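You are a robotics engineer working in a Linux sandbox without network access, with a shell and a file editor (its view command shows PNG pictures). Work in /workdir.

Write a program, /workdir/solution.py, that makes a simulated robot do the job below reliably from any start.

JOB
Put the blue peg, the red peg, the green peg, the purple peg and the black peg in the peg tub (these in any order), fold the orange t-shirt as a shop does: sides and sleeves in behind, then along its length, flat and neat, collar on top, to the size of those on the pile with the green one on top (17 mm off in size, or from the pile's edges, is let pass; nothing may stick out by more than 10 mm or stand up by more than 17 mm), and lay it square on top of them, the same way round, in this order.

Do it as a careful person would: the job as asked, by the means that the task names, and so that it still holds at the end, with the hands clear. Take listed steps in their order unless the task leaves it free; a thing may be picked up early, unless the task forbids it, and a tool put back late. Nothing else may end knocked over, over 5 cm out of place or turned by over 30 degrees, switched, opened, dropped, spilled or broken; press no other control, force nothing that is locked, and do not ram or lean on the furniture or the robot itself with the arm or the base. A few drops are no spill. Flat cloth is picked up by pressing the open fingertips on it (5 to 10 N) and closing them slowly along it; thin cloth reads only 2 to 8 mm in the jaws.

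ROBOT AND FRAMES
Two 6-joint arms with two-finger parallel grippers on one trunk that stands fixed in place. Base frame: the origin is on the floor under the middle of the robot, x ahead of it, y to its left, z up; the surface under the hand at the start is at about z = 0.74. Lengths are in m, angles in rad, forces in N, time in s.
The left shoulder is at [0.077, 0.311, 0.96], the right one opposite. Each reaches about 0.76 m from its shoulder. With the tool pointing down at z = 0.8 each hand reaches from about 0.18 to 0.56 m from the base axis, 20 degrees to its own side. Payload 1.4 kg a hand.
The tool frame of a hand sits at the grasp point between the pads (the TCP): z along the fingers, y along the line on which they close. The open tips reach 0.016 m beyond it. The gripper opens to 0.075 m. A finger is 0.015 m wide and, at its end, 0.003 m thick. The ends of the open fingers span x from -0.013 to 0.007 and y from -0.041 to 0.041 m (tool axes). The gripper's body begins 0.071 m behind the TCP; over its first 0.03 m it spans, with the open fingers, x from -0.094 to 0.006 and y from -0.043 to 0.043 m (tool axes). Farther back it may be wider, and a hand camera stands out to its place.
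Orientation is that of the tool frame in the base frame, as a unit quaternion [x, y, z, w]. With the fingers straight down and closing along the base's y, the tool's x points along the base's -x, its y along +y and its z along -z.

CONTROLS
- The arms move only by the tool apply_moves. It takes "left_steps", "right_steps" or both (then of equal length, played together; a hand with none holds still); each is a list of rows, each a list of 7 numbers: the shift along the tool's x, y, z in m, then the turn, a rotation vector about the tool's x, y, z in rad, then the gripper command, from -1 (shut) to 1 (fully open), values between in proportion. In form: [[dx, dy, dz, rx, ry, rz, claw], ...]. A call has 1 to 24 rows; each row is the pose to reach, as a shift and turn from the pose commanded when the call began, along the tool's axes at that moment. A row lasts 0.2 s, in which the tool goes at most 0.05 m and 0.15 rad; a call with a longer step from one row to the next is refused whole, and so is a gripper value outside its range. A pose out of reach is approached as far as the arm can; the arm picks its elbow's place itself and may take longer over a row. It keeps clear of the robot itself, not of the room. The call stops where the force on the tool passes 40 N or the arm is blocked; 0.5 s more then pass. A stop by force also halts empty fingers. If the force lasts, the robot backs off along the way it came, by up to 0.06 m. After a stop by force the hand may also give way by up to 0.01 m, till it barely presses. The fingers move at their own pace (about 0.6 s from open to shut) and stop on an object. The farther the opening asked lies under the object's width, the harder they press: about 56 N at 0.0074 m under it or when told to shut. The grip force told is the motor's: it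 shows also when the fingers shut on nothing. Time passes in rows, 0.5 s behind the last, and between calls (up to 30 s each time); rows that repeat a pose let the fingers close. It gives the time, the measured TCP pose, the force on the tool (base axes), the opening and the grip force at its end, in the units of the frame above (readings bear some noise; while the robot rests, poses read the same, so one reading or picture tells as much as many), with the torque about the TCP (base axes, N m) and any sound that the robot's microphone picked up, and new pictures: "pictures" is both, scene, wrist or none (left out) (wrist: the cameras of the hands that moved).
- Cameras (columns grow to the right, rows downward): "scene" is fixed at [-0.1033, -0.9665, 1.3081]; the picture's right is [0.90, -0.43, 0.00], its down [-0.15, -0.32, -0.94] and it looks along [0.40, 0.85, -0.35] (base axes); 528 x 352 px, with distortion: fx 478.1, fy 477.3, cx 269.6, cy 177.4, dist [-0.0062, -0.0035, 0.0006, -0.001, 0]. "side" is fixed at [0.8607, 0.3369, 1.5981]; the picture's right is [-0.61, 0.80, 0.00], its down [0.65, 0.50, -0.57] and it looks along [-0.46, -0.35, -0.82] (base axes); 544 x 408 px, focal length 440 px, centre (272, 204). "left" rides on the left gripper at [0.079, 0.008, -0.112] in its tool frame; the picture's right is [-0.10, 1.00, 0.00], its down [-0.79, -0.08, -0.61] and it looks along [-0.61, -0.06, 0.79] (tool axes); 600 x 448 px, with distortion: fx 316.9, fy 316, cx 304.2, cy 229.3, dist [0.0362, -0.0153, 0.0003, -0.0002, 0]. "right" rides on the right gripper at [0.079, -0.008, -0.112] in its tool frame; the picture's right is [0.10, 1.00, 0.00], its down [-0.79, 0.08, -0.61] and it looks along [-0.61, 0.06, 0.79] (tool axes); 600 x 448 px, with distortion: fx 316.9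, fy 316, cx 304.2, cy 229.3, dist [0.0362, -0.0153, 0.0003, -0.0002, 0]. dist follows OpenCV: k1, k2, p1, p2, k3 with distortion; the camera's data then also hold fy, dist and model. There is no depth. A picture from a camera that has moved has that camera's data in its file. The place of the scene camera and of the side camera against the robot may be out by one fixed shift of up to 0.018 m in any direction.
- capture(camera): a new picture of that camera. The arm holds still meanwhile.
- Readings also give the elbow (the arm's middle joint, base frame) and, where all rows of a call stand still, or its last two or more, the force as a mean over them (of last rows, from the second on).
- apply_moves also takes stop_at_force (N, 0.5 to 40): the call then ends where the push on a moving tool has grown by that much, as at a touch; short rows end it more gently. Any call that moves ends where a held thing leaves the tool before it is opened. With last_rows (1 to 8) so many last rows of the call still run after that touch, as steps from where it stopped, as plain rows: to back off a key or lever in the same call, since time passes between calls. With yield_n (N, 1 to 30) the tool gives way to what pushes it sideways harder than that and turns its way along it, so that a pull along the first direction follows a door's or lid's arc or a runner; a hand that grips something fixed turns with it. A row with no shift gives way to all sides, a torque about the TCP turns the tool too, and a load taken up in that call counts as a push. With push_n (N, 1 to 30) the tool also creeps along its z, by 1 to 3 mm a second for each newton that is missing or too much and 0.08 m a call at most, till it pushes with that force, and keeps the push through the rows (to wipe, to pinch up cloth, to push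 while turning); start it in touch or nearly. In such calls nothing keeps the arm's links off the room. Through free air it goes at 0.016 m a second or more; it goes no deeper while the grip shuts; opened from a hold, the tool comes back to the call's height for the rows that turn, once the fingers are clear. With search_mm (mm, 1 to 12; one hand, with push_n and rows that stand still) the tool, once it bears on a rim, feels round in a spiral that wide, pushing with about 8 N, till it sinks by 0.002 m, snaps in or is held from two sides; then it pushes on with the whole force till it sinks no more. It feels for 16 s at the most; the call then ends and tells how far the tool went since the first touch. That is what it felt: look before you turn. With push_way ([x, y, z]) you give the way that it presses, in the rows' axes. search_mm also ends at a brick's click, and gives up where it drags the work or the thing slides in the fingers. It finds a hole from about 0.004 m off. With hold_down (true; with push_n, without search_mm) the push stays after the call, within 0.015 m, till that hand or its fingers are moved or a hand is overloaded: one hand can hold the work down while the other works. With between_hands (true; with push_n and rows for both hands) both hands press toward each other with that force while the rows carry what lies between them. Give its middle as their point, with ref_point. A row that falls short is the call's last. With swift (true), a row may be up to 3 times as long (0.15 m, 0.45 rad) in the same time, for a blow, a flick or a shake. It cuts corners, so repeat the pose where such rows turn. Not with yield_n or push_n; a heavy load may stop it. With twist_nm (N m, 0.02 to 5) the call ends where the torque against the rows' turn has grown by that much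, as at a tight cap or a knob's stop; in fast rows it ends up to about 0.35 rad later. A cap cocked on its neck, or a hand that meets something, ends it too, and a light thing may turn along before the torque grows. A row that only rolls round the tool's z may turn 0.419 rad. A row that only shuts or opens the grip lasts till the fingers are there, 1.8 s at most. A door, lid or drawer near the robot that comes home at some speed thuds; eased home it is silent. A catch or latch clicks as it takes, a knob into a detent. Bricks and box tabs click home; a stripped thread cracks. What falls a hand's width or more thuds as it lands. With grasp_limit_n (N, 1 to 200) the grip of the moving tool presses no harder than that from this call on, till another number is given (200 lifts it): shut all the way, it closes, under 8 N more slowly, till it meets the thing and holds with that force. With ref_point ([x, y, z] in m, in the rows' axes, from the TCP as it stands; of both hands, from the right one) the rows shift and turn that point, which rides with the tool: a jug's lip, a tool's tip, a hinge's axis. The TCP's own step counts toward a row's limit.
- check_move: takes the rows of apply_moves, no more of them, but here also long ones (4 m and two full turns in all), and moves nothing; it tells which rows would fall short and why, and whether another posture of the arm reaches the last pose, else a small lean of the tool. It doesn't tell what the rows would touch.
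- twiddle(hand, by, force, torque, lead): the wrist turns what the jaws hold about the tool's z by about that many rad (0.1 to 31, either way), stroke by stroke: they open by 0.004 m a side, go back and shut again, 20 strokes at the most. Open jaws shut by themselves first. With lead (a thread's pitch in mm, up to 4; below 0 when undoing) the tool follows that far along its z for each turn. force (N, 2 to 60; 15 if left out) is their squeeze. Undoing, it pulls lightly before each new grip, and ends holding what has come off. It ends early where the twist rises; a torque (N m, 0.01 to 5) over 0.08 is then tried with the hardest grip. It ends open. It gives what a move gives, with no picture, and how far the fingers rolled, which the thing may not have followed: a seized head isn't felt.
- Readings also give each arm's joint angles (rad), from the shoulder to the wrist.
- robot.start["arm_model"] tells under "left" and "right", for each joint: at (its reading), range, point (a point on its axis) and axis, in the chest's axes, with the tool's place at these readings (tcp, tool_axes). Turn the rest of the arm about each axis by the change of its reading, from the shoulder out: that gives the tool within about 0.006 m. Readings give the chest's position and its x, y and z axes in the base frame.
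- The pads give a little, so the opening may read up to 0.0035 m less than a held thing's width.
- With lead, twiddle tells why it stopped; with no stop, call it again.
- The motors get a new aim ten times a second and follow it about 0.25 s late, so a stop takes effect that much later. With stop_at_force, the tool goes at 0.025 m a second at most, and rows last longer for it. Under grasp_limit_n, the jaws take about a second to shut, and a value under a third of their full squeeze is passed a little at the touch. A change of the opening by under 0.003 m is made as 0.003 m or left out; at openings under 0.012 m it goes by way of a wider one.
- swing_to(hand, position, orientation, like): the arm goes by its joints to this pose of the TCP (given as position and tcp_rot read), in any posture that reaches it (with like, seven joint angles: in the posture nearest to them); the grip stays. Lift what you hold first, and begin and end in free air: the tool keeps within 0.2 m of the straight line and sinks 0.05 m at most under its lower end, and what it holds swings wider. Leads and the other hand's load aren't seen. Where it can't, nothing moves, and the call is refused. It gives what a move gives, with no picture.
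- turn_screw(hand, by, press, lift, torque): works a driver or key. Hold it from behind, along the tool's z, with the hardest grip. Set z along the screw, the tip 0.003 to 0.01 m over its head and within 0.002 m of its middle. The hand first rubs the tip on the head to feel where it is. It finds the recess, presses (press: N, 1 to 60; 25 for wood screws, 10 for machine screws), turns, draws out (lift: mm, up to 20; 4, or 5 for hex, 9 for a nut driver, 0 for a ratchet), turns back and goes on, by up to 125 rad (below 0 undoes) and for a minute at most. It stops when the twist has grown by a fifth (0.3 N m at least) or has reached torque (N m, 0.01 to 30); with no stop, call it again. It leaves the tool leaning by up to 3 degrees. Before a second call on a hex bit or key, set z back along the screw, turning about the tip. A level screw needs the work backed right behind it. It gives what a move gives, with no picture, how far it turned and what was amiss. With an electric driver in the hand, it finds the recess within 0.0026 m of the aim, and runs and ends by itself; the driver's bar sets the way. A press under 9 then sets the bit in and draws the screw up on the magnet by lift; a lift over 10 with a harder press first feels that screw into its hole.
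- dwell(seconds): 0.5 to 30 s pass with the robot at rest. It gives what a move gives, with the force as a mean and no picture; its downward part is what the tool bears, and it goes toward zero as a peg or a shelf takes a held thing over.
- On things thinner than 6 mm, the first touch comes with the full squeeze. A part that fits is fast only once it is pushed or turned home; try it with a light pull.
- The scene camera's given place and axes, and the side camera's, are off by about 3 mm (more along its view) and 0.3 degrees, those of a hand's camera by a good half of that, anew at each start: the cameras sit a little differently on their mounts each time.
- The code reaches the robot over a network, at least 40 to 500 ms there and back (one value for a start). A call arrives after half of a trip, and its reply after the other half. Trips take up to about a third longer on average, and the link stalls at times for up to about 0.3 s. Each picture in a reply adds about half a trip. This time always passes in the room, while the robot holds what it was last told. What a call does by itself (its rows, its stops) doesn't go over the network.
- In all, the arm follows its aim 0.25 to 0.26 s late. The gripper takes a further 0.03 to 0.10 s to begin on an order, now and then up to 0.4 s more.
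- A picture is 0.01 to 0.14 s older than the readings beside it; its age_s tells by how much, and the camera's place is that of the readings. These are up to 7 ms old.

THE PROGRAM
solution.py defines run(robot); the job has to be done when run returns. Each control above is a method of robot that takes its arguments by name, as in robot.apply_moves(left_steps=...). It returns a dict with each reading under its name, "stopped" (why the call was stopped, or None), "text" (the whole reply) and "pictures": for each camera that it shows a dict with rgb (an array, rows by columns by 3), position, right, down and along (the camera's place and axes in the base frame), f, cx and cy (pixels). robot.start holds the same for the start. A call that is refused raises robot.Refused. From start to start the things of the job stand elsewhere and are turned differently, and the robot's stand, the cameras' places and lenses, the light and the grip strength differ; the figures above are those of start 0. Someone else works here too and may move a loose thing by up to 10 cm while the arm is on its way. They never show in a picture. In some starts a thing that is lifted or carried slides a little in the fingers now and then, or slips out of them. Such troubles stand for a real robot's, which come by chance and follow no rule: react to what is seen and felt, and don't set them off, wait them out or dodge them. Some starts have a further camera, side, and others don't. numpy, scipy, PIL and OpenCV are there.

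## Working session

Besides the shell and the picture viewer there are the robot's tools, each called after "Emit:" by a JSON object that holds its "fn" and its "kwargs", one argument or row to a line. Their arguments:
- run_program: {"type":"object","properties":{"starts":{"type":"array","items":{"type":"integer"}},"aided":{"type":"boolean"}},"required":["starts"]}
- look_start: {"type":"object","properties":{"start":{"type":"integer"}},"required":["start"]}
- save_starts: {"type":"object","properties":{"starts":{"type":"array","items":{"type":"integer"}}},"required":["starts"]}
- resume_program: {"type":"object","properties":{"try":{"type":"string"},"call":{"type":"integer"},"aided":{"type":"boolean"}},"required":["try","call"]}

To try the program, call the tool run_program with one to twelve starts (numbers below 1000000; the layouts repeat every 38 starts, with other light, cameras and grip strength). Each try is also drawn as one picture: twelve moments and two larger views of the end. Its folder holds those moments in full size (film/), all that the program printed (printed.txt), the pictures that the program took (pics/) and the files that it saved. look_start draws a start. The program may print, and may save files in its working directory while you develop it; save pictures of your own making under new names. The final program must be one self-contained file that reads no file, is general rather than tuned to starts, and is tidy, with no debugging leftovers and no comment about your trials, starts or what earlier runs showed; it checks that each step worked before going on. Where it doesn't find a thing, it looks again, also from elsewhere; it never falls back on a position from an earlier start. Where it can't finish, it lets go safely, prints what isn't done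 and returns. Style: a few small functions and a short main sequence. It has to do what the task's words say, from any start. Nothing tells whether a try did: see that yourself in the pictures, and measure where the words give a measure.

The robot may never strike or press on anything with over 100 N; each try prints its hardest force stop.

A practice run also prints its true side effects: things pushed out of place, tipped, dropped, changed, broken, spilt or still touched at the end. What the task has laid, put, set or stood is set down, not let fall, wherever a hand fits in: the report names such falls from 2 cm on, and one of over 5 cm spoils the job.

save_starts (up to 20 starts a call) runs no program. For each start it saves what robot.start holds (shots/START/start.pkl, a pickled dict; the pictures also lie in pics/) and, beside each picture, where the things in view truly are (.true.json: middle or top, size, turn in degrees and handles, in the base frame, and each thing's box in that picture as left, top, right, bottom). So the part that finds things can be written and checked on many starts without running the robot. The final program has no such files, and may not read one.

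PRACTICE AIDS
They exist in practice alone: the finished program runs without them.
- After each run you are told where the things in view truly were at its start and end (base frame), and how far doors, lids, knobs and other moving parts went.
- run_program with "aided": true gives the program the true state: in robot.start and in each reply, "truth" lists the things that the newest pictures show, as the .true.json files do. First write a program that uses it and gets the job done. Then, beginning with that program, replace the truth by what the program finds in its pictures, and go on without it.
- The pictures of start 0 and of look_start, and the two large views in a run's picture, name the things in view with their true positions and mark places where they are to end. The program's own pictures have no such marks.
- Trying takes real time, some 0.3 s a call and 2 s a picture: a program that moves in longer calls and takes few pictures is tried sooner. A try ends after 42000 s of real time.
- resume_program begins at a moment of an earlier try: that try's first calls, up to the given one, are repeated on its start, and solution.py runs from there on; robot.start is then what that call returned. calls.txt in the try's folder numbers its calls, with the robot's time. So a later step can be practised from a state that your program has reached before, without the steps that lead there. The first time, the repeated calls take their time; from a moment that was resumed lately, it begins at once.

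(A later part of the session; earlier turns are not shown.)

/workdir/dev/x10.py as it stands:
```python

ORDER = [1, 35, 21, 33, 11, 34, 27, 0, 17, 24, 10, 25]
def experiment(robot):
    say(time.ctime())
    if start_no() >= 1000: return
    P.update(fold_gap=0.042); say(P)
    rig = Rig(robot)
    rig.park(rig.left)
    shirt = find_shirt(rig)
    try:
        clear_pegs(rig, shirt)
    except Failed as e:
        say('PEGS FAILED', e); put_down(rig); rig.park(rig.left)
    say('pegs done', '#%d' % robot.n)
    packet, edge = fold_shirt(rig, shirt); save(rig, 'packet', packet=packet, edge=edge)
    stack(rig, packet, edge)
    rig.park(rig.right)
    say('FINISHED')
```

View /workdir/dev/a.png

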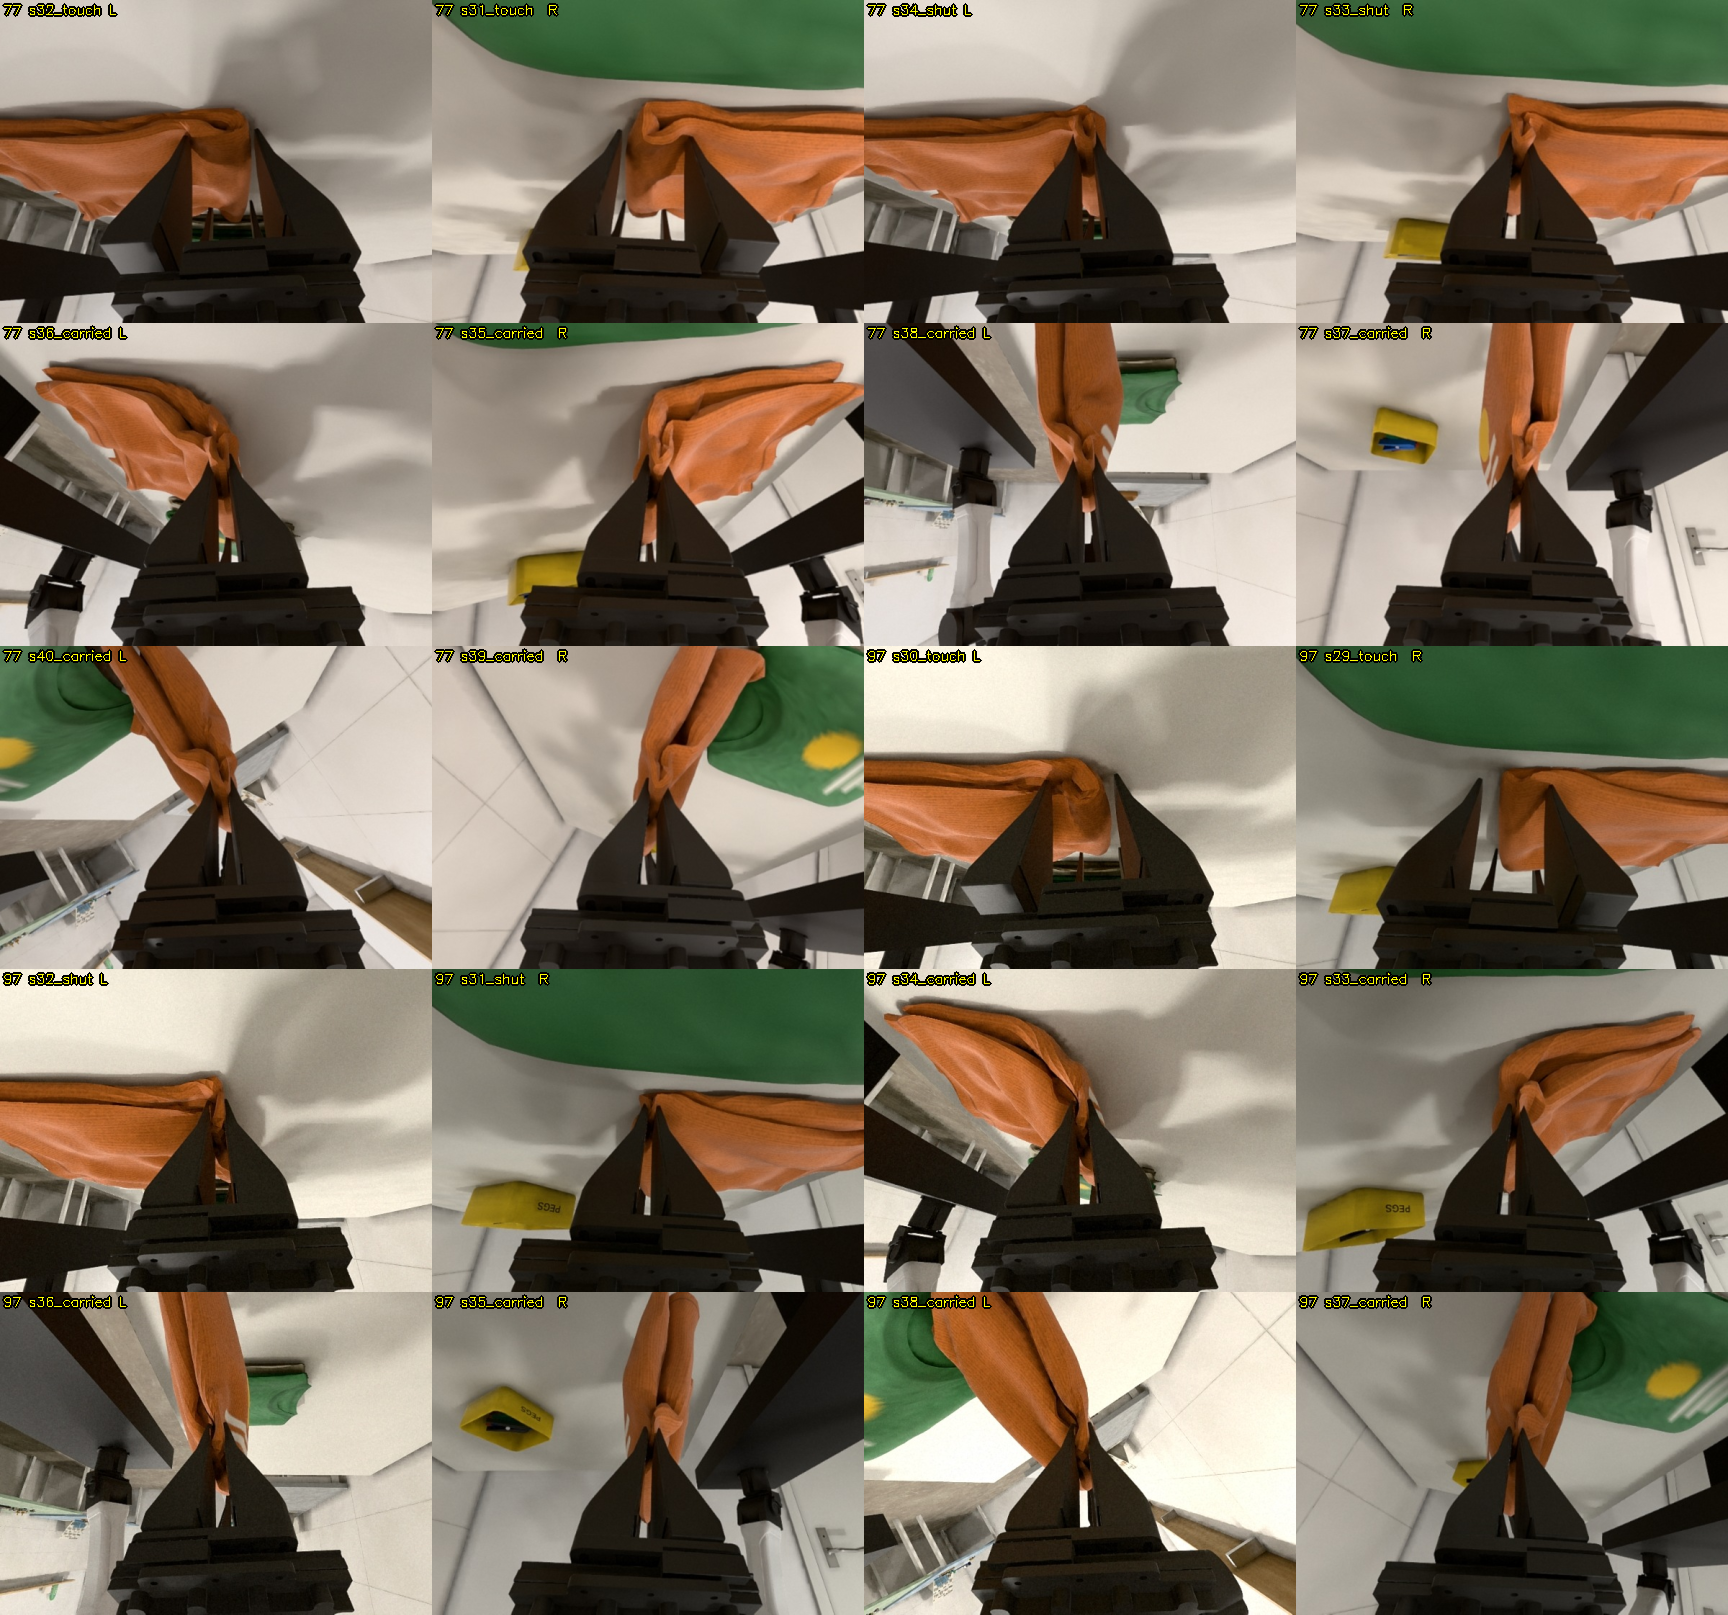

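```bash
cd /workdir; wc -l src/*.py dev/x10.py dev/harness.py; cat src/a_arm.py
```

```text
  331 src/a_arm.py
  269 src/b_see.py
  514 src/c_cloth.py
  170 src/c_pegs.py
   18 dev/x10.py
   66 dev/harness.py
 1368 total
from contextlib import suppress
from functools import cached_property
from itertools import product, takewhile

import cv2
import numpy as np
from scipy.optimize import least_squares
from scipy.spatial import cKDTree
from scipy.spatial.transform import Rotation

rad = np.radians
UP = np.array([0.0, 0.0, 1.0])
TABLE = 0.74
TRAVEL = 0.85                                   # fingertips at this height clear everything on the table
OPEN = 0.075
TIP = np.array([-0.003, 0.0, 0.016])            # middle of the fingertips, from the TCP
EYE = np.array([0.082, 0.0, -0.128])            # hand camera, from the fingertips
WRIST = np.array([-0.041, 0.0, -0.1823])        # where the last two axes meet, from the fingertips
HAND = np.array([EYE, [0.045, 0, -0.14], WRIST, [0, 0.055, -0.1], [0, -0.055, -0.1], [-0.08, 0.04, -0.1], [-0.08, -0.04, -0.1]])
BULK = np.array([0.028, 0.015, 0.045, 0.018, 0.018, 0.018, 0.018])     # radii of balls round the hand's points
LINKS = 0.264, 0.2522, 0.0739                   # upper arm, forearm and wrist
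CROOK = 0.2402                                  # the elbow's reading when the arm is straight
JOINTS = [0, 1, 3, 4, 5, 6]                     # the readings that belong to real joints
DEAD_BAND = rad([0.3, 1.25, 1.05, 1.25, 0.75, 1.05])   # how far friction makes each joint trail
STIFFNESS = np.array([80.0, 80.0, 80.0, 10.0, 10.0, 10.0])


class Failed(Exception):
    """A step that cannot be finished."""


# ---------------------------------------------------------------- geometry

def rot(v):
    return cv2.Rodrigues(np.asarray(v, float))[0]


def rotvec(R):
    return Rotation.from_matrix(R).as_rotvec()


def heading(a):
    return np.array([np.cos(a), np.sin(a), 0.0])


def angle(v):
    return np.arctan2(v[1], v[0])


def wrap(a, period=2 * np.pi):
    return (a + period / 2) % period - period / 2


def at(p, z):
    return np.array([p[0], p[1], z])


def blend(R0, R1, share):
    return R0 @ rot(share * rotvec(R0.T @ R1))


def pointing(yaw, tilt=0.0, side=0.0, spin=0.0):
    """Fingers down, closing across the heading yaw. Tilt swings the tips along it, side to its left,
    and spin turns the hand to the left about its fingers."""
    return rot(yaw * UP) @ rot([side, 0, 0]) @ rot([0, -tilt, 0]) @ rot(spin * UP) @ np.diag([-1.0, 1.0, -1.0])


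def placed(pose, points, z=TABLE):
    """Points given in the frame of a pose (x, y, yaw), in the base frame."""
    points = np.asarray(points, float)
    return at(pose, z) + points[..., :1] * heading(pose[2]) + points[..., 1:2] * heading(pose[2] + np.pi / 2)


def local(pose, points):
    """Base points in the frame of a pose: along its heading, and to the left of it."""
    d = np.asarray(points)[..., :2] - np.asarray(pose[:2])
    return np.stack([d @ heading(pose[2])[:2], d @ heading(pose[2] + np.pi / 2)[:2]], -1)


def box_distance(points, pose, size, top):
    """How far points are from a box that stands on the table."""
    beyond = np.c_[np.abs(local(pose, points)) - np.asarray(size) / 2, points[:, 2] - top]
    return np.linalg.norm(np.maximum(beyond, 0), axis=1)


# ---------------------------------------------------------------- arms

class Arm:
    """Kinematics and planning of one arm. Poses are those of the fingertips; planned steps wait in a queue."""

    def __init__(self, start, name, obstacles):
        model, chest = start["arm_model"][name], np.array(start["chest position"])
        self.name, self.side, self.obstacles = name, 1 if name == "left" else -1, obstacles
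        self.home = np.array(model["at"])[JOINTS]
        self.limits = np.array(model["range"])[JOINTS]
        self.limits[2] = 0.3, 2.9
        self.points = np.array(model["point"])[JOINTS] + chest
        self.axes = np.array(model["axis"])[JOINTS]
        self.axes /= np.linalg.norm(self.axes, axis=1, keepdims=True)
        self.tcp = np.array(model["tcp"]) + chest
        self.frame = Rotation.from_matrix(np.array(model["tool_axes"]).T).as_matrix()
        self.errors, self.shift = np.zeros(15), np.zeros(3)
        self.usual = self.solve(at(self.points[0] + [0.36, 0, 0], TABLE), pointing(0))
        self.white = table_colour(start["pictures"][name]["rgb"])
        self.read(start)
        self.sync()
        self.gap = OPEN

    def read(self, reply):
        self.q = np.array(reply[self.name + "_joint angles"])[JOINTS]
        self.opening = reply[self.name + "_opening"]
        self.reading = (np.array(reply[self.name + "_position"]),
                        Rotation.from_quat(reply[self.name + "_tcp_rot"]).as_matrix())

    def sync(self):
        """Plans on from where the arm is."""
        self.command, self.aim, self.wanted = self.reading, self.q, self.q
        self.trail, self.bias, self.queue = np.zeros(6), np.zeros(6), []

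    def correct(self, errors):
        """Takes joint offsets (6), the camera's mount (6) and the fingertips' error in the usual posture (3)."""
        self.errors = errors
        self.shift = self.chain(self.usual)[0] - self.chain(self.usual + errors[:6])[0] + errors[12:]

    def chain(self, q):
        """Fingertip position and orientation as the robot reckons them, and how each joint raises the tips."""
        R, t, points, axes = np.eye(3), np.zeros(3), np.empty((6, 3)), np.empty((6, 3))
        for j in range(6):
            points[j], axes[j] = R @ self.points[j] + t, R @ self.axes[j]
            turn = rot(self.axes[j] * (q[j] - self.home[j]))
            t = t + R @ (self.points[j] - turn @ self.points[j])
            R = R @ turn
        tip = R @ (self.tcp + self.frame @ TIP) + t
        return tip, R @ self.frame, axes[:, 0] * (tip - points)[:, 1] - axes[:, 1] * (tip - points)[:, 0]

    def corrected(self, q):
        tip, R, _ = self.chain(q + self.errors[:6])
        return tip + self.shift, R

    def pose(self):
        return self.corrected(self.q)

    def goal(self):
        return self.corrected(self.aim)

    def bearing(self, p):
        return angle(np.asarray(p)[:2] - self.points[0, :2])

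    def span(self, p):
        return np.linalg.norm(np.asarray(p)[:2] - self.points[0, :2])

    def solve(self, p, R, margin=0.03):
        """Joint angles for a pose, or None if it is out of reach."""
        wrist, (upper, fore, last) = p - self.shift + R @ WRIST, LINKS
        waist = self.bearing(wrist)
        R = rot(-waist * UP) @ R
        pitch, sway = np.arctan2(R[0, 2], R[2, 2]) % (2 * np.pi), -np.arcsin(R[1, 2])
        out = self.span(wrist) - self.span(self.points[1]) - last * np.sin(pitch)
        up = wrist[2] - self.points[1, 2] - last * np.cos(pitch)
        elbow = np.arccos(np.clip((out ** 2 + up ** 2 - upper ** 2 - fore ** 2) / (2 * upper * fore), -1, 1))
        shoulder = np.arctan2(out, up) - np.arctan2(fore * np.sin(elbow), upper + fore * np.cos(elbow))
        roll = angle((rot([0, pitch, 0]) @ rot([sway, 0, 0])).T @ R[:, 0])
        waist, sway, roll = np.sign(self.axes[0, 2]) * np.array([waist, sway, roll])
        q = np.array([waist, shoulder, elbow + CROOK, pitch - shoulder - elbow - CROOK, sway + np.pi / 2, roll]) - self.errors[:6]
        inside = (q > self.limits[:, 0] + margin) & (q < self.limits[:, 1] - margin)
        return q if inside.all() and elbow > 4 * margin else None

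    def clear(self, p, R):
        """Whether the hand's body and camera keep off the table, the trunk and the known things."""
        balls = p + HAND @ R.T
        gaps = [box_distance(balls, *box) for box in self.obstacles.values()]
        return (np.min([balls[:, 2] - TABLE, *gaps], 0) > BULK).all()

    def reaches(self, p, R):
        return self.solve(p, R, margin=0.08) is not None and self.clear(p, R)

    def step(self, p, R, gap=None, press=0.0):
        """Plans one step; at either end of its reach the hand leans as it needs."""
        for lean in rad(sorted(range(30, -31, -2), key=abs)):
            q = self.solve(p, rot(lean * heading(self.bearing(p) - np.pi / 2)) @ R, margin=0.05)
            if q is not None:
                self.aim = q
                return self.stay(1, gap, press)
        raise Failed(f"the place {np.round(p, 2)} is out of the {self.name} arm's reach")

    def stay(self, count=1, gap=None, press=0.0):
        self.gap = self.gap if gap is None else gap
        self.queue += [(self.aim, self.gap, press)] * count
        return self

    def line(self, p, R=None, gap=None, press=0.0, pace=0.03):
        """Plans a straight line from the last planned pose."""
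        p0, R0 = self.goal()
        turn = rotvec(R0.T @ (R0 if R is None else R))
        count = int(max(np.linalg.norm(p - p0) / pace, np.linalg.norm(turn) / 0.11) - 0.01) + 1
        for s in np.arange(1, count + 1) / count:
            self.step(p0 + s * (p - p0), R0 @ rot(s * turn), gap, press)
        return self

    def swing(self, p, R, gap=None, pace=0.04):
        """Plans a way through joint space that neither sags nor comes near the trunk."""
        q0, q1, p0 = self.aim, self.solve(p, R), self.goal()[0]
        if q1 is None:
            return self.step(p, R)
        self.bias = np.zeros(6)
        count = int(max(np.linalg.norm(p - p0), np.abs(q1 - q0).max() * 0.3) / pace) + 1
        for s in np.arange(1, count) / count:
            self.aim = q0 + s * (q1 - q0)
            tip, frame = self.goal()
            tip[2] = max(tip[2], p0[2] + s * (p[2] - p0[2]))
            places = [tip + out * heading(self.bearing(tip)) for out in np.arange(0, 0.15, 0.005)]
            places = [c for c in places if self.clear(c, frame)][:1]
            if places and self.solve(places[0], frame) is not None:
                self.aim = self.solve(places[0], frame)
            self.stay(1, gap)
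        return self.step(p, R, gap)

    def above(self, p, R):
        """A place over p at travelling height, drawn back or out as far as the arm needs."""
        places = [at(p, max(p[2], TRAVEL)) + out * heading(self.bearing(p)) for out in sorted(np.arange(-0.1, 0.1, 0.01), key=abs)]
        return next((c for c in places if self.reaches(c, R)), p)

    def trim(self):
        """Changes the joints' lead so that those that came to rest off their aim go on to it, or back."""
        error, lead = self.aim - self.q, DEAD_BAND * self.trail + self.bias
        pull = self.aim + lead - self.q
        off = np.abs(error) > rad([0.1, 0.15, 0.15, 0.3, 0.3, 0.6])
        lead = np.where(off, np.where(error * pull > 0, lead + error, -0.6 * pull), lead)
        self.trail = np.where(off, np.sign(error), self.trail)
        self.bias = np.clip(lead - DEAD_BAND * self.trail, -rad(2), rad(2))
        return self.stay()

    def order(self, q, gap, press):
        """The TCP command for a step; it leads the joints by their friction and adds the wanted downward push."""
        self.trail = np.clip(self.trail + (q - self.wanted) / rad(0.25), -1, 1)
        self.wanted = q
        lead = DEAD_BAND * self.trail + self.bias - press * self.chain(q)[2] / STIFFNESS
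        tip, R, _ = self.chain(np.clip(q + lead, self.limits[:, 0] + 0.005, self.limits[:, 1] - 0.005))
        return tip - R @ TIP, R, 2 * gap / OPEN - 1


class Rig:
    """Both arms and their cameras."""

    def __init__(self, robot):
        self.robot = robot
        self.obstacles = {"trunk": ((0, 0, 0), (0.33, 0.95), 0.85), "shoulders": ((0, 0, 0), (0.24, 0.9), 1.05)}
        self.left, self.right = self.arms = [Arm(robot.start, name, self.obstacles) for name in ("left", "right")]

    def read(self, reply):
        for arm in self.arms:
            arm.read(reply)
        return reply

    def rows(self, arms):
        """Empties the arms' queues into rows of commands, one for each arm, that are short enough to play."""
        rows = [[(*arm.command, None) for arm in arms]]
        for i in range(max(len(arm.queue) for arm in arms)):
            pairs = [(last, arm.order(*arm.queue[min(i, len(arm.queue) - 1)])) for arm, last in zip(arms, rows[-1])]
            count = 1 + int(max(max(np.linalg.norm(b[0] - a[0]) / 0.049, np.linalg.norm(rotvec(a[1].T @ b[1])) / 0.148)
                                for a, b in pairs))
            for s in np.arange(1, count + 1) / count:
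                rows.append([(a[0] + s * (b[0] - a[0]), blend(a[1], b[1], s), b[2]) for a, b in pairs])
        for arm in arms:
            arm.queue = []
        return rows[1:]

    def play(self):
        """Plays what is planned for both arms together; tells whether it ran to its end."""
        arms = [arm for arm in self.arms if arm.queue]
        rows = self.rows(arms) if arms else []
        while rows:
            part, rows, call = rows[:24], rows[24:], {}
            for k, arm in enumerate(arms):
                p0, R0 = arm.command
                call[arm.name + "_steps"] = [[*(R0.T @ (p - p0)).tolist(), *rotvec(R0.T @ R).tolist(), float(claw)]
                                             for p, R, claw in (row[k] for row in part)]
                arm.command = part[-1][k][:2]
            reply = self.read(self.robot.apply_moves(**call))
            if reply["stopped"] or "out of reach" in reply["text"]:
                self.anchor(self.arms if reply["stopped"] else arms, reply)
                return False
        return True

    def anchor(self, arms, reply):
        """After a move that fell short, makes the pose that was reached the commanded one."""
        for arm in arms:
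            arm.sync()
        for arm in arms:
            with suppress(self.robot.Refused):
                self.read(self.robot.swing_to(hand=arm.name, position=reply[arm.name + "_position"],
                                              orientation=reply[arm.name + "_tcp_rot"], like=reply[arm.name + "_joint angles"]))

    def settle(self, *arms, within=0.002):
        """Plays the plan and works off what friction has left of the way, with the hands in free air."""
        done = self.play()
        for _ in range(3):
            for arm in arms:
                if done and np.linalg.norm(arm.pose()[0] - arm.goal()[0]) > within:
                    arm.trim()
            done = done and self.play()
        return done

    def go(self, arm, p, R, gap=None):
        """Takes the hand to a pose by a way that clears the things on the table."""
        if arm.goal()[0][2] < TRAVEL - 0.01:
            arm.line(arm.above(*arm.goal()), pace=0.04)
        arm.swing(arm.above(p, R), R, gap)
        if p[2] < TRAVEL:
            arm.line(p)
        return self.play() and np.linalg.norm(arm.pose()[0] - p) < 0.03

    def park(self, arm):
        place = np.array([0.28, 0.3 if arm is self.left else -0.42, 1.0])
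        if np.linalg.norm(arm.goal()[0] - place) > 0.01:
            self.go(arm, place, pointing(0, rad(5)), OPEN)

    def look(self, arm):
        return Picture(self.robot.capture(camera=arm.name)["pictures"][arm.name], arm)

    def overlook(self, arm, target, height, yaw, gap=None):
        """A picture of a place from as straight above as the arm can, the picture's down about along yaw."""
        out = arm.bearing(target)
        ways = product(np.arange(-0.2, 0.5, 0.025), (0, 0.3, 0.6), height * np.array([1, 0.94, 0.88, 0.8]))
        for back, share, high in sorted(ways, key=lambda w: abs(w[0]) + 0.2 * w[1] - 2.5 * w[2]):
            R = rot(-np.arctan2(back, high) * heading(out + np.pi / 2)) @ pointing(yaw + share * wrap(out - yaw), rad(-22))
            p = at(target, TABLE + high) - back * heading(out) - R @ EYE
            if arm.reaches(p, R):
                self.go(arm, p, R, gap)
                break
        return self.look(arm)
```

```bash
cd /workdir; cat src/c_cloth.py | sed -n 1,420p
```

```text
# ---------------------------------------------------------------- handling cloth

P = dict(hem_line=0.082, tip_line=0.090, high=0.27, lend=0.44, side_gap=0.034, hem_gap=0.034, fold_gap=0.045, down=0.022, sweep=0.04, skew=0.2, leg=26, slip=0.45)
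PACKET = np.array([0.229, 0.189])
PILE_TOP = TABLE + 0.042
NARROW = 0.016                                  # with this opening the fingers hide little of a picture
BESIDE = 0.007                                  # how far beside an edge the outer fingertip is set down


def retry(step, times=3):
    """Repeats a step that fails."""
    for _ in range(times - 1):
        try:
            return step()
        except Failed as e:
            note(None, "RETRY", e)
    return step()


def stance(arm, p, yaw, side=0, tilt=0, least=-25):
    """The hand's orientation nearest to a wanted one (in degrees) with which it reaches a place and the air above it."""
    options = [(abs(t - tilt - 1) + 2 * abs(turn) + 1.5 * abs(lean), t, turn, lean)
               for t, turn, lean in product(range(least, 56, 5), (0, -12, 12, -25, 25), (0, -10, 10, -20, 20, -35, 35))]
    for _, t, turn, lean in sorted(options):
        R = pointing(yaw + rad(turn), rad(t), rad(side + lean))
        if arm.reaches(p, R) and arm.reaches(p + 0.02 * UP - 0.02 * R[:, 2], R):
            return R
    raise Failed(f"the place {np.round(p[:2], 2)} is out of the {arm.name} arm's reach")


def hover(rig, arm, p, R, z):
    """The shirt's outline, taken to lie at the height z, from just above a place that the hand is going to touch."""
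    rig.go(arm, p + 0.03 * UP - 0.03 * R[:, 2], R, OPEN)
    pic = rig.look(arm)
    return pic.ground(pic.cloth, z)


def touch(rig, hands, gap, press, rise):
    """Sets the open fingertips of one hand or both down from a small height and presses them on."""
    for arm, (p, R) in hands.items():
        if np.linalg.norm(arm.goal()[0] - p) > 0.12:
            rig.go(arm, p + (rise + 0.015) * UP - 0.02 * R[:, 2], R, gap)
    for arm, (p, R) in hands.items():
        arm.line(p + rise * UP, R, gap, pace=0.02)
    rig.settle(*hands)
    for arm, (p, R) in hands.items():
        arm.line(p, R, pace=0.008).stay(press=press)
    rig.play()
    for arm in hands:
        note(rig, "touch", arm=arm, snap=len(hands) > 1)


def holding(arms, least=0.0008):
    return all(least < arm.opening < 0.015 for arm in arms)


def let_go(rig, arms, onward, gap=0.02, sweep=0.025):
    """Opens the fingers and strokes what they held flat."""
    for arm in arms:
        p = arm.goal()[0]
        arm.line(p + 0.004 * onward, gap=gap).line(p + 0.008 * onward).line(p + sweep * onward + 0.006 * UP, pace=0.01)
        arm.line(p + (sweep + 0.005) * onward + 0.04 * UP)
    rig.play()


def put_down(rig):
    """Lowers whatever the hands still hold, and opens them."""
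    for arm in rig.arms:
        p = arm.goal()[0]
        if arm.gap == 0 and arm.opening > 0.0008:
            tops = [box[2] for box in rig.obstacles.values() if box[2] < TRAVEL and box_distance(at(p, 0)[None], *box)[0] < 0.03]
            with suppress(Failed):
                arm.line(at(p, max([TABLE, *tops]) + 0.02), pace=0.015)
    rig.play()
    for arm in rig.arms:
        if arm.gap == 0:
            arm.stay(3, gap=0.04)
    rig.play()


def pinch(rig, hands, inward, gap, rise, least):
    """Pinches edges up: one fingertip goes down beside the edge and closes on the other, which holds the cloth."""
    across = {arm: at(R[:, 1], 0) * np.sign(R[:, 1] @ inward) for arm, (_, R) in hands.items()}
    inner = {arm: edge + (gap - BESIDE) * across[arm] for arm, (edge, _) in hands.items()}
    touch(rig, {arm: (inner[arm] - gap / 2 * across[arm], hands[arm][1]) for arm in hands}, gap, 4.0, rise)
    for i, width in enumerate([*np.linspace(gap, 0.013, int((gap - 0.013) / 0.007) + 2)[1:], 0, 0, 0]):
        for arm in hands:
            arm.step(inner[arm] - max(width / 2, 0.002) * across[arm], hands[arm][1], width, 4.0 - 0.4 * (i % 2))
    done = rig.play()
    for arm in hands:
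        note(rig, "shut", arm=arm, snap=len(hands) > 1)
    if not (done and holding(hands, least)):
        let_go(rig, hands, -inward)
        raise Failed("the shirt could not be pinched")


def drag(rig, start, end, spot, z, press):
    """Presses the open fingertips on a spot of a thing and slides that from one pose to another; gives the pose aimed at."""
    arm, turn, options = rig.right, end[2] - start[2], []
    first, last = placed(start, spot, z), placed(end, spot, z)

    def tilts(p, yaw):
        return [t for t in rad(sorted(range(-25, 56, 5), key=abs))
                if arm.reaches(p, pointing(yaw, t)) and arm.reaches(p + 0.03 * UP, pointing(yaw, t))]

    for off in rad(np.arange(-60, 61, 12)):
        yaw = (arm.bearing(first) + arm.bearing(last) - turn) / 2 + off
        options += [(abs(a) + abs(b) + 0.1 * abs(off), yaw, a, b) for a, b in product(tilts(first, yaw)[:1], tilts(last, yaw + turn)[:1])]
    if abs(turn) > 1 and min(options, default=[1])[0] > 0.6:
        return drag(rig, start, np.r_[end[:2], start[2] + turn / 3], spot, z, press)
    if not options:
        raise Failed(f"the way from {np.round(start[:2], 2)} to {np.round(end[:2], 2)} is out of reach")
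    _, yaw, a, b = min(options)
    touch(rig, {arm: (first, pointing(yaw, a))}, OPEN, press, 0.016 if z < TABLE + 0.01 else 0.03)
    for s in np.linspace(0, 1, int(max(np.linalg.norm(last - first) / 0.012, abs(turn) / 0.08)) + 2)[1:]:
        arm.step(placed(start + s * (end - start), spot, z), pointing(yaw + 1.025 * s * turn, a + s * (b - a)), press=press)
    arm.stay(press=0.9 * press)
    rig.play()
    note(rig, "dragged", last - arm.pose()[0], arm=arm)
    here = at(arm.pose()[0], z)
    arm.line(here).line(here + 0.03 * UP)
    rig.play()
    return end


class Hold:
    """Both hands pinch the end of the folded shirt that lies away from its collar."""

    def __init__(self, rig, pose, outline, gap):
        self.rig, self.grips, self.offsets = rig, {}, {}
        end, ahead, hands = np.percentile(outline[:, 0], 3), heading(pose[2]), {}

        def grip(points, side):
            v = edge_at(points, end + 0.05, side) - 0.022
            return median(points[(np.abs(side * points[:, 1] - v) < 0.012) & (np.abs(points[:, 0] - end) < 0.04), 0]), side * v

        for arm in (rig.right, rig.left):
            side = self.side(arm, pose)
            u, v = grip(outline, side)
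            p = placed(pose, (u, v), TABLE + 0.001)
            R = self.facing(arm, p + 0.012 * ahead, pose, 4)
            seen = placed(pose, grip(local(pose, hover(rig, arm, p + 0.012 * ahead + 0.01 * UP, R, TABLE + 0.005)), side), p[2])
            note(rig, "grip", arm.name, np.array([u, v]), "offset", seen - p)
            if np.linalg.norm(seen - p) > 0.025:
                raise Failed("the shirt has moved")
            self.grips[arm], self.offsets[arm], hands[arm] = (u + gap - BESIDE, side * v), seen - p, (seen, R)
        self.u = np.mean([u for u, _ in self.grips.values()])
        pinch(rig, hands, ahead, gap, 0.028, 0.002)

    @staticmethod
    def side(arm, frame):
        return arm.side * np.sign(np.cos(frame[2]))

    def facing(self, arm, p, frame, lean):
        """The hand points to the shirt's middle line, leaning out of the other hand's way."""
        side = self.side(arm, frame)
        return stance(arm, p, frame[2] - side * np.pi / 2, side * lean, 25, 25)

    def poses(self, frame, u, z, slope):
        """The hands' poses at a place along a frame and a height, with the cloth hanging from them at a slope in degrees."""
        cos, sin = heading(rad(slope))[:2]
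        places = {arm: placed(frame, (u + (depth - self.u) * cos, self.side(arm, frame) * v), z - (depth - self.u) * sin) + self.offsets[arm]
                  for arm, (depth, v) in self.grips.items()}
        return {arm: (p, self.facing(arm, p, frame, 5 + 17 * cos)) for arm, p in places.items()}

    def reaches(self, frame, *way):
        with suppress(Failed):
            return self.poses(frame, *way)

    def carry(self, frame, *ways, again=True):
        """Takes the hands through some (place along a frame, height, slope)."""
        for way in ways:
            ends = self.poses(frame, *way)
            count = int(max(np.linalg.norm(p - arm.goal()[0]) for arm, (p, _) in ends.items()) / 0.016) + 1
            for arm, (p, R) in ends.items():
                p0, R0 = arm.goal()
                for s in np.arange(1, count + 1) / count:
                    arm.step(p0 + s * (p - p0), blend(R0, R, s))
        done = self.rig.play()
        for arm in self.grips:
            note(self.rig, "carried", done, arm=arm, snap=True)
        if not holding(self.grips):
            raise Failed("the shirt slipped out of a hand")
        if not done and again:
            self.carry(frame, ways[-1], again=False)

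    def lift(self, frame, *way):
        """Lifts the end a little; if it slips, puts it back."""
        low = {arm: arm.goal() for arm in self.grips}
        try:
            self.carry(frame, way)
        except Failed:
            for arm, (p, R) in low.items():
                arm.line(p + 0.005 * UP, R, pace=0.015)
            let_go(self.rig, self.grips, -heading(frame[2]))
            raise


# ---------------------------------------------------------------- folding the shirt

ALONG = 0.02, 0.34                              # how far from the hem the fold lines are given
RIM_POINTS = np.vstack([np.linspace(a, b, int(np.linalg.norm(b - a) / 0.005) + 2) for a, b in zip(OUTLINE, np.roll(OUTLINE, -1, 0))])


def see_shirt(rig, shirt, known):
    """The shirt's pose, found by a known part of its outline, and its whole outline in that frame."""
    rig.park(rig.left)
    for _ in range(3):
        pics = [rig.overlook(rig.right, placed(shirt, (0.22, 0.11 * side)), 0.39, -side * rad(75), NARROW) for side in (1, -1)]
        points = np.vstack([pic.ground(pic.cloth, TABLE + 0.004) for pic in pics])
        before, shirt = shirt, align(known, points, shirt)
        note(rig, "shirt", shirt, shirt - before, pics=pics)
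        if np.linalg.norm(shirt[:2] - before[:2]) < 0.04:
            break
    return shirt, local(shirt, points)


def bring_near(rig, shirt, outline, edge, too_far):
    """Slides the shirt, as far as there is room, till it is within easy reach; gives its new pose, or None if it stays."""
    rim = placed(shirt, outline[::15])
    hem = min(rim[:, 0])

    def room(shift):
        return min(box_distance(rim + shift, *rig.obstacles[name]).min() for name in ("pile", "tub"))

    def cost(shift):
        overhang = max(min(edge + 0.01, hem), 0.245) - hem - shift[0]
        return (max(too_far(shift), 0) + 0.2 * np.linalg.norm(shift) + 0.015 * shift.any()
                + 3 * max(overhang, 0) + 3 * max(least - room(shift), 0))

    least = min(0.04, room(0))
    shift = min((np.array([x, y, 0]) / 100 for x, y in product(range(-12, 10), range(-14, 21))), key=cost)
    note(rig, "slide", shift, "edge", edge, "room", room(0), room(shift), "far", too_far(0 * shift), too_far(shift))
    if not shift.any():
        return None
    right, left = edge_at(outline, 0.13, -1), edge_at(outline, 0.13, 1)
    way = local((0, 0, shirt[2]), shift / np.linalg.norm(shift))
    lead = min(0.15, ((left + right) / 2 - 0.06) / (abs(way[1]) + 1e-6))
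    return drag(rig, shirt, shirt + shift, (0.23, 0.4 * (left - right)) + lead * way, CLOTH, 3.0)


def fold_corner(rig, shirt, side, guess, corner, lines, least):
    """Pinches the outline near a guess and lays it over the fold line, as the given corner of the open shirt or as it lies."""
    arm, inward, gap = rig.right, -side * heading(shirt[2] + np.pi / 2), P["side_gap"]
    outward, within, along, slack = (135, 0.04, 0.02, 0.01) if guess[0] < 0.07 else (76, 0.035 if corner is None else 0.07, -0.003, 0.006)
    guess = placed(shirt, np.multiply(guess, [1, side]), CLOTH)
    points = hover(rig, arm, guess, stance(arm, guess + 0.015 * inward, shirt[2], -4 * side), CLOTH)
    points = points[np.linalg.norm(points - guess, axis=1) < within]
    if len(points) < 10:
        raise Failed("a corner of the shirt is not where it should be")
    seen = points[np.argsort(points @ heading(shirt[2] + side * rad(outward)))[-3:]].mean(0)
    corner = local(shirt, seen) * [1, side] if corner is None else corner
    line = np.interp(corner[0], ALONG, lines)
    note(rig, "corner", side, corner, "line", line, "off", local(shirt, seen) - local(shirt, guess))
    place = at(seen, TABLE + 0.001) + along * heading(shirt[2])
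    R0 = stance(arm, place + 0.012 * inward, shirt[2], -4 * side)
    pinch(rig, {arm: (place, R0)}, inward, gap, 0.016, least)
    start, flap = arm.goal()[0], max(corner[1] + BESIDE - gap - line, 0.015)
    end = placed(shirt, (corner[0] + along, side * (line - flap + slack)), TABLE + (0.02 if side > 0 and flap > 0.1 else 0.012))
    R1 = stance(arm, end, shirt[2], 15 * side)
    for a in np.linspace(0, np.pi, int(np.linalg.norm(end - start) / 0.015) + 2)[1:]:
        share = 0.3 * (1 - np.cos(a)) + 0.4 * a / np.pi
        arm.line(start + share * (end - start) + 0.7 * flap * np.sin(a) * UP, blend(R0, R1, share))
    if not rig.play() and holding([arm]):
        arm.line(end, R1, pace=0.015)
        rig.play()
    note(rig, "laid", arm=arm)
    let_go(rig, [arm], inward)


def sticking_out(outline, side, lines):
    """What is left to fold on one side, as (where it lies, which corner of the open shirt it is, if known)."""
    points = outline * [1, side]
    out = points[points[:, 1] > np.interp(points[:, 0], ALONG, lines) + 0.03]
    sleeve = out[out[:, 0] > 0.2]
    if len(out) < 15:
        return []
    if (np.linalg.norm(out - HALF[0], axis=1) < 0.015).any() and (sleeve[:, 1] > 0.22).any():
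        return [(HALF[0], HALF[0]), ((0.295, 0.245), HALF[3])]
    tip = sleeve[sleeve[:, 1].argmax()] if len(sleeve) > 15 else out[(out @ [-0.4, 1]).argmax()]
    return [(tip, HALF[0] if tip[0] < 0.07 else HALF[3] if tip[1] > 0.2 else None)]


def fold_side(rig, shirt, outline, side, edge):
    """Folds one side and its sleeve in, then whatever still sticks out; the second side makes up the width."""
    lines, sleeves = np.array([P["hem_line"], P["tip_line"]]), [(0.32, 0.25), (0.32, 0.25 * side)]
    known = RIM_POINTS[RIM_POINTS[:, 1] > -0.04] if side < 0 else outline[outline[:, 1] < 0.06]
    moved = bring_near(rig, shirt, outline, edge, lambda shift: max(rig.right.span(p + shift) for p in placed(shirt, sleeves)) - 0.63)
    if moved is not None:
        shirt, outline = see_shirt(rig, moved, known)
    if side > 0:
        off = np.array([edge_at(outline, 0.07, -1), edge_at(outline, 0.31, -1)]) - lines + [0, 0.003]
        lines -= np.clip(0.65 * off, -0.015, 0.012)
        note(rig, "right edge off", off)
    for attempt in range(7):
        jobs = sticking_out(outline, side, lines)
        if not jobs:
            return shirt, outline
        try:
            for job in jobs:
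                fold_corner(rig, shirt, side, *job, lines, 0.0015 if attempt < 2 else 0.0008)
        except Failed as e:
            note(rig, "RETRY", e)
        shirt, outline = see_shirt(rig, shirt, known)
    raise Failed("a side of the shirt would not stay folded in")


def centred(shirt, outline):
    """The frame along the middle of the shirt with its sides folded, and the outline in it."""
    stations = np.array([0.04, 0.13, 0.22, 0.31, 0.39])
    right, left = (np.array([edge_at(outline, u, side) for u in stations]) for side in (-1, 1))
    slope, middle = np.polyfit(stations, (left - right) / 2, 1)
    note(None, "strip", right, left, "length", np.percentile(outline[:, 0], [3, 99.5]))
    return np.r_[placed(shirt, (0, middle))[:2], shirt[2] + slope], local((0, middle, slope), outline)


def fold_length(rig, strip, outline, edge):
    """Lifts the hem with both hands, which draws the shirt nearer, and lays it on the shoulders; gives the packet's rough pose."""
    fold = max(edge + 0.04, 0.27)
    moved = bring_near(rig, strip, outline, edge, lambda shift: rig.left.span((fold + 0.17, strip[1] + shift[1] + 0.07)) - 0.58)

    def take():
        pose, rim = centred(*see_shirt(rig, strip if moved is None else moved, outline))
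        hold = Hold(rig, pose, rim, P["hem_gap"])
        hold.lift(pose, hold.u + 0.015, TABLE + 0.07, 60)
        return pose, rim, hold

    strip, outline, hold = retry(take)
    back = hold.u + fold - 0.04 - strip[0]
    hold.carry(strip, (back, TABLE + P["high"], 85))
    hold.carry(strip, (back + 0.015, TABLE + 0.19, 95), (back + 0.08, TABLE + 0.168, 115), (back + 0.14, TABLE + 0.12, 140))
    pic = rig.look(rig.right)
    guess = np.r_[placed(strip, (fold - 0.22 - strip[0], 0))[:2], strip[2]]
    base = align(outline[(outline[:, 0] > 0.3) & (outline[:, 1] < 0.07)], pic.ground(pic.cloth, TABLE + 0.004) - hold.offsets[rig.right], guess, 0.02)
    note(rig, "base", local(guess, placed(base, (0.4, 0))) - (0.4, 0), base[2] - guess[2], pics=[pic])
    end = P["lend"] + 0.005 - hold.u
    hold.carry(np.r_[placed(base, (0, 0.003))[:2], base[2]], (end - 0.02, TABLE + 0.055, 165), (end, TABLE + 0.025, 180))
    rig.settle(*rig.arms, within=0.004)
    let_go(rig, rig.arms, heading(base[2]))
    return np.r_[placed(base, (0.34, 0))[:2], base[2]]


def fold_shirt(rig, shirt):
    """Folds the sides in and the hem up; gives the folded shirt's rough pose and the table's near edge."""
    find_pile(rig, placed(shirt, [(0.17, -0.42), (0.17, -0.55), (0.0, -0.45), (0.33, -0.45)]))
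    shirt, outline = see_shirt(rig, shirt, RIM_POINTS)
    edge = table_edge(rig.overlook(rig.right, shirt, 0.35, rad(-80)), shirt)
    for side in (-1, 1):
        shirt, outline = fold_side(rig, shirt, outline, side, edge)
    save(rig, "strip", shirt=shirt, outline=outline, edge=edge)
    return fold_length(rig, shirt, outline, edge), edge


# ---------------------------------------------------------------- onto the pile

AROUND = np.array([[0, 0.2, 0], [0, -0.2, 0], [0.15, 0, 0]])


def find_pile(rig, places):
    """The pose of the pile's top shirt, from straight above it."""
    rig.obstacles.pop("pile", None)
    pile = search(rig, rig.right, "pile with the green t-shirt", see_pile, places)
    again = see_pile(rig.overlook(rig.right, pile, 0.4, pile[2] - np.pi / 2, NARROW))
    pile = pile if again is None else again
    rig.obstacles["pile"] = pile, PACKET, PILE_TOP
    note(rig, "pile", pile, truth="green")
    return pile


def see_packet(rig, guess, z):
    """Pose (middle, heading to the collar), size and outline of the folded shirt that lies on the height z."""
    rig.park(rig.left)
    for _ in range(3):
        pic = rig.overlook(rig.right, guess, 0.355 + z - TABLE, wrap(guess[2], np.pi) + (np.pi / 2 if z == TABLE else -np.pi / 2), NARROW)
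        if len(pic.cloth) < 100:
            pic = search(rig, rig.right, "folded shirt", lambda pic: pic if len(pic.cloth) > 100 else None, guess + AROUND)
        box = fit_box(pic, pic.cloth[::2], z + np.array([0.004, 0.016]))
        points = pic.ground(pic.cloth, z + 0.012)
        before, (guess, size) = guess, frame_round(points, guess[2] + wrap(box[0][2] - guess[2], np.pi / 2))
        note(rig, "packet", guess, size, "fit", box[1], box[2], pics=[pic], truth="orange")
        if np.linalg.norm(guess[:2] - before[:2]) < 0.025:
            break
    return guess, size, local(guess, points)


def move_to(rig, see, pose, goal, z, skew):
    """Slides a folded thing, with the fingertips pressed on it at the height z, till it is seen near a goal."""
    for attempt in range(4):
        way, turn = local(goal, pose), abs(pose[2] - goal[2])
        if np.linalg.norm(way) < 0.02 + 0.004 * attempt and turn < skew + 0.03 * attempt:
            return pose
        lead = 0.05 * (z > PILE_TOP - 0.01 and np.linalg.norm(way) > 0.1)
        pose = see(drag(rig, pose, goal, -lead * way / np.linalg.norm(way), z, 5.5))
    if np.linalg.norm(pose[:2] - goal[:2]) > 0.04 or abs(pose[2] - goal[2]) > rad(22):
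        raise Failed(f"a folded shirt could not be slid to {np.round(goal[:2], 2)}")
    return pose


def push(rig, start, goal):
    """Steers the pile towards a goal by pushing its left or its near side with the open fingertips; gives the pose aimed at."""
    arm, (ahead, left) = rig.right, local(start, goal)
    quarter, (depth, width) = (0.0, PACKET / 2) if ahead > -left else (-np.pi / 2, PACKET[::-1] / 2)
    path, facing = [start + [0, 0, quarter]], goal[2] + quarter
    while len(path) < P["leg"] and local(path[-1], goal)[0] > 0.004:
        yaw, way = path[-1][2], angle(goal[:2] - path[-1][:2])
        wanted = np.clip(np.clip(facing, way - 0.3, way + 0.3), facing - 0.2, facing + 0.2)
        path.append(path[-1] + at(0.012 * heading(np.clip(way, yaw - P["slip"], yaw + P["slip"])), np.clip(wanted - yaw, -0.015, 0.015)))
    path = np.array(path)
    slip = np.mean([angle(local(a, b)) for a, b in zip(path, path[1:])] or [0])
    aside = np.clip(-depth * np.tan(slip) - (path[-1, 2] - path[0, 2]) / len(path), 0.055 - width, width - 0.055)
    rig.obstacles.pop("pile", None)

    def poses(flip, tilt, side):
        spots = [(path[0], 0.04), *((pose, 0.004) for pose in path)]
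        hands = [(placed(pose, (-depth - off, aside), TABLE + 0.012), pointing(pose[2] + flip, rad(tilt), rad(side))) for pose, off in spots]
        return list(takewhile(lambda hand: arm.reaches(*hand), hands))

    hands = max((poses(*way, side) for side in (0, 9, -9) for way in ((0, 45), (np.pi, -30))), key=len)
```

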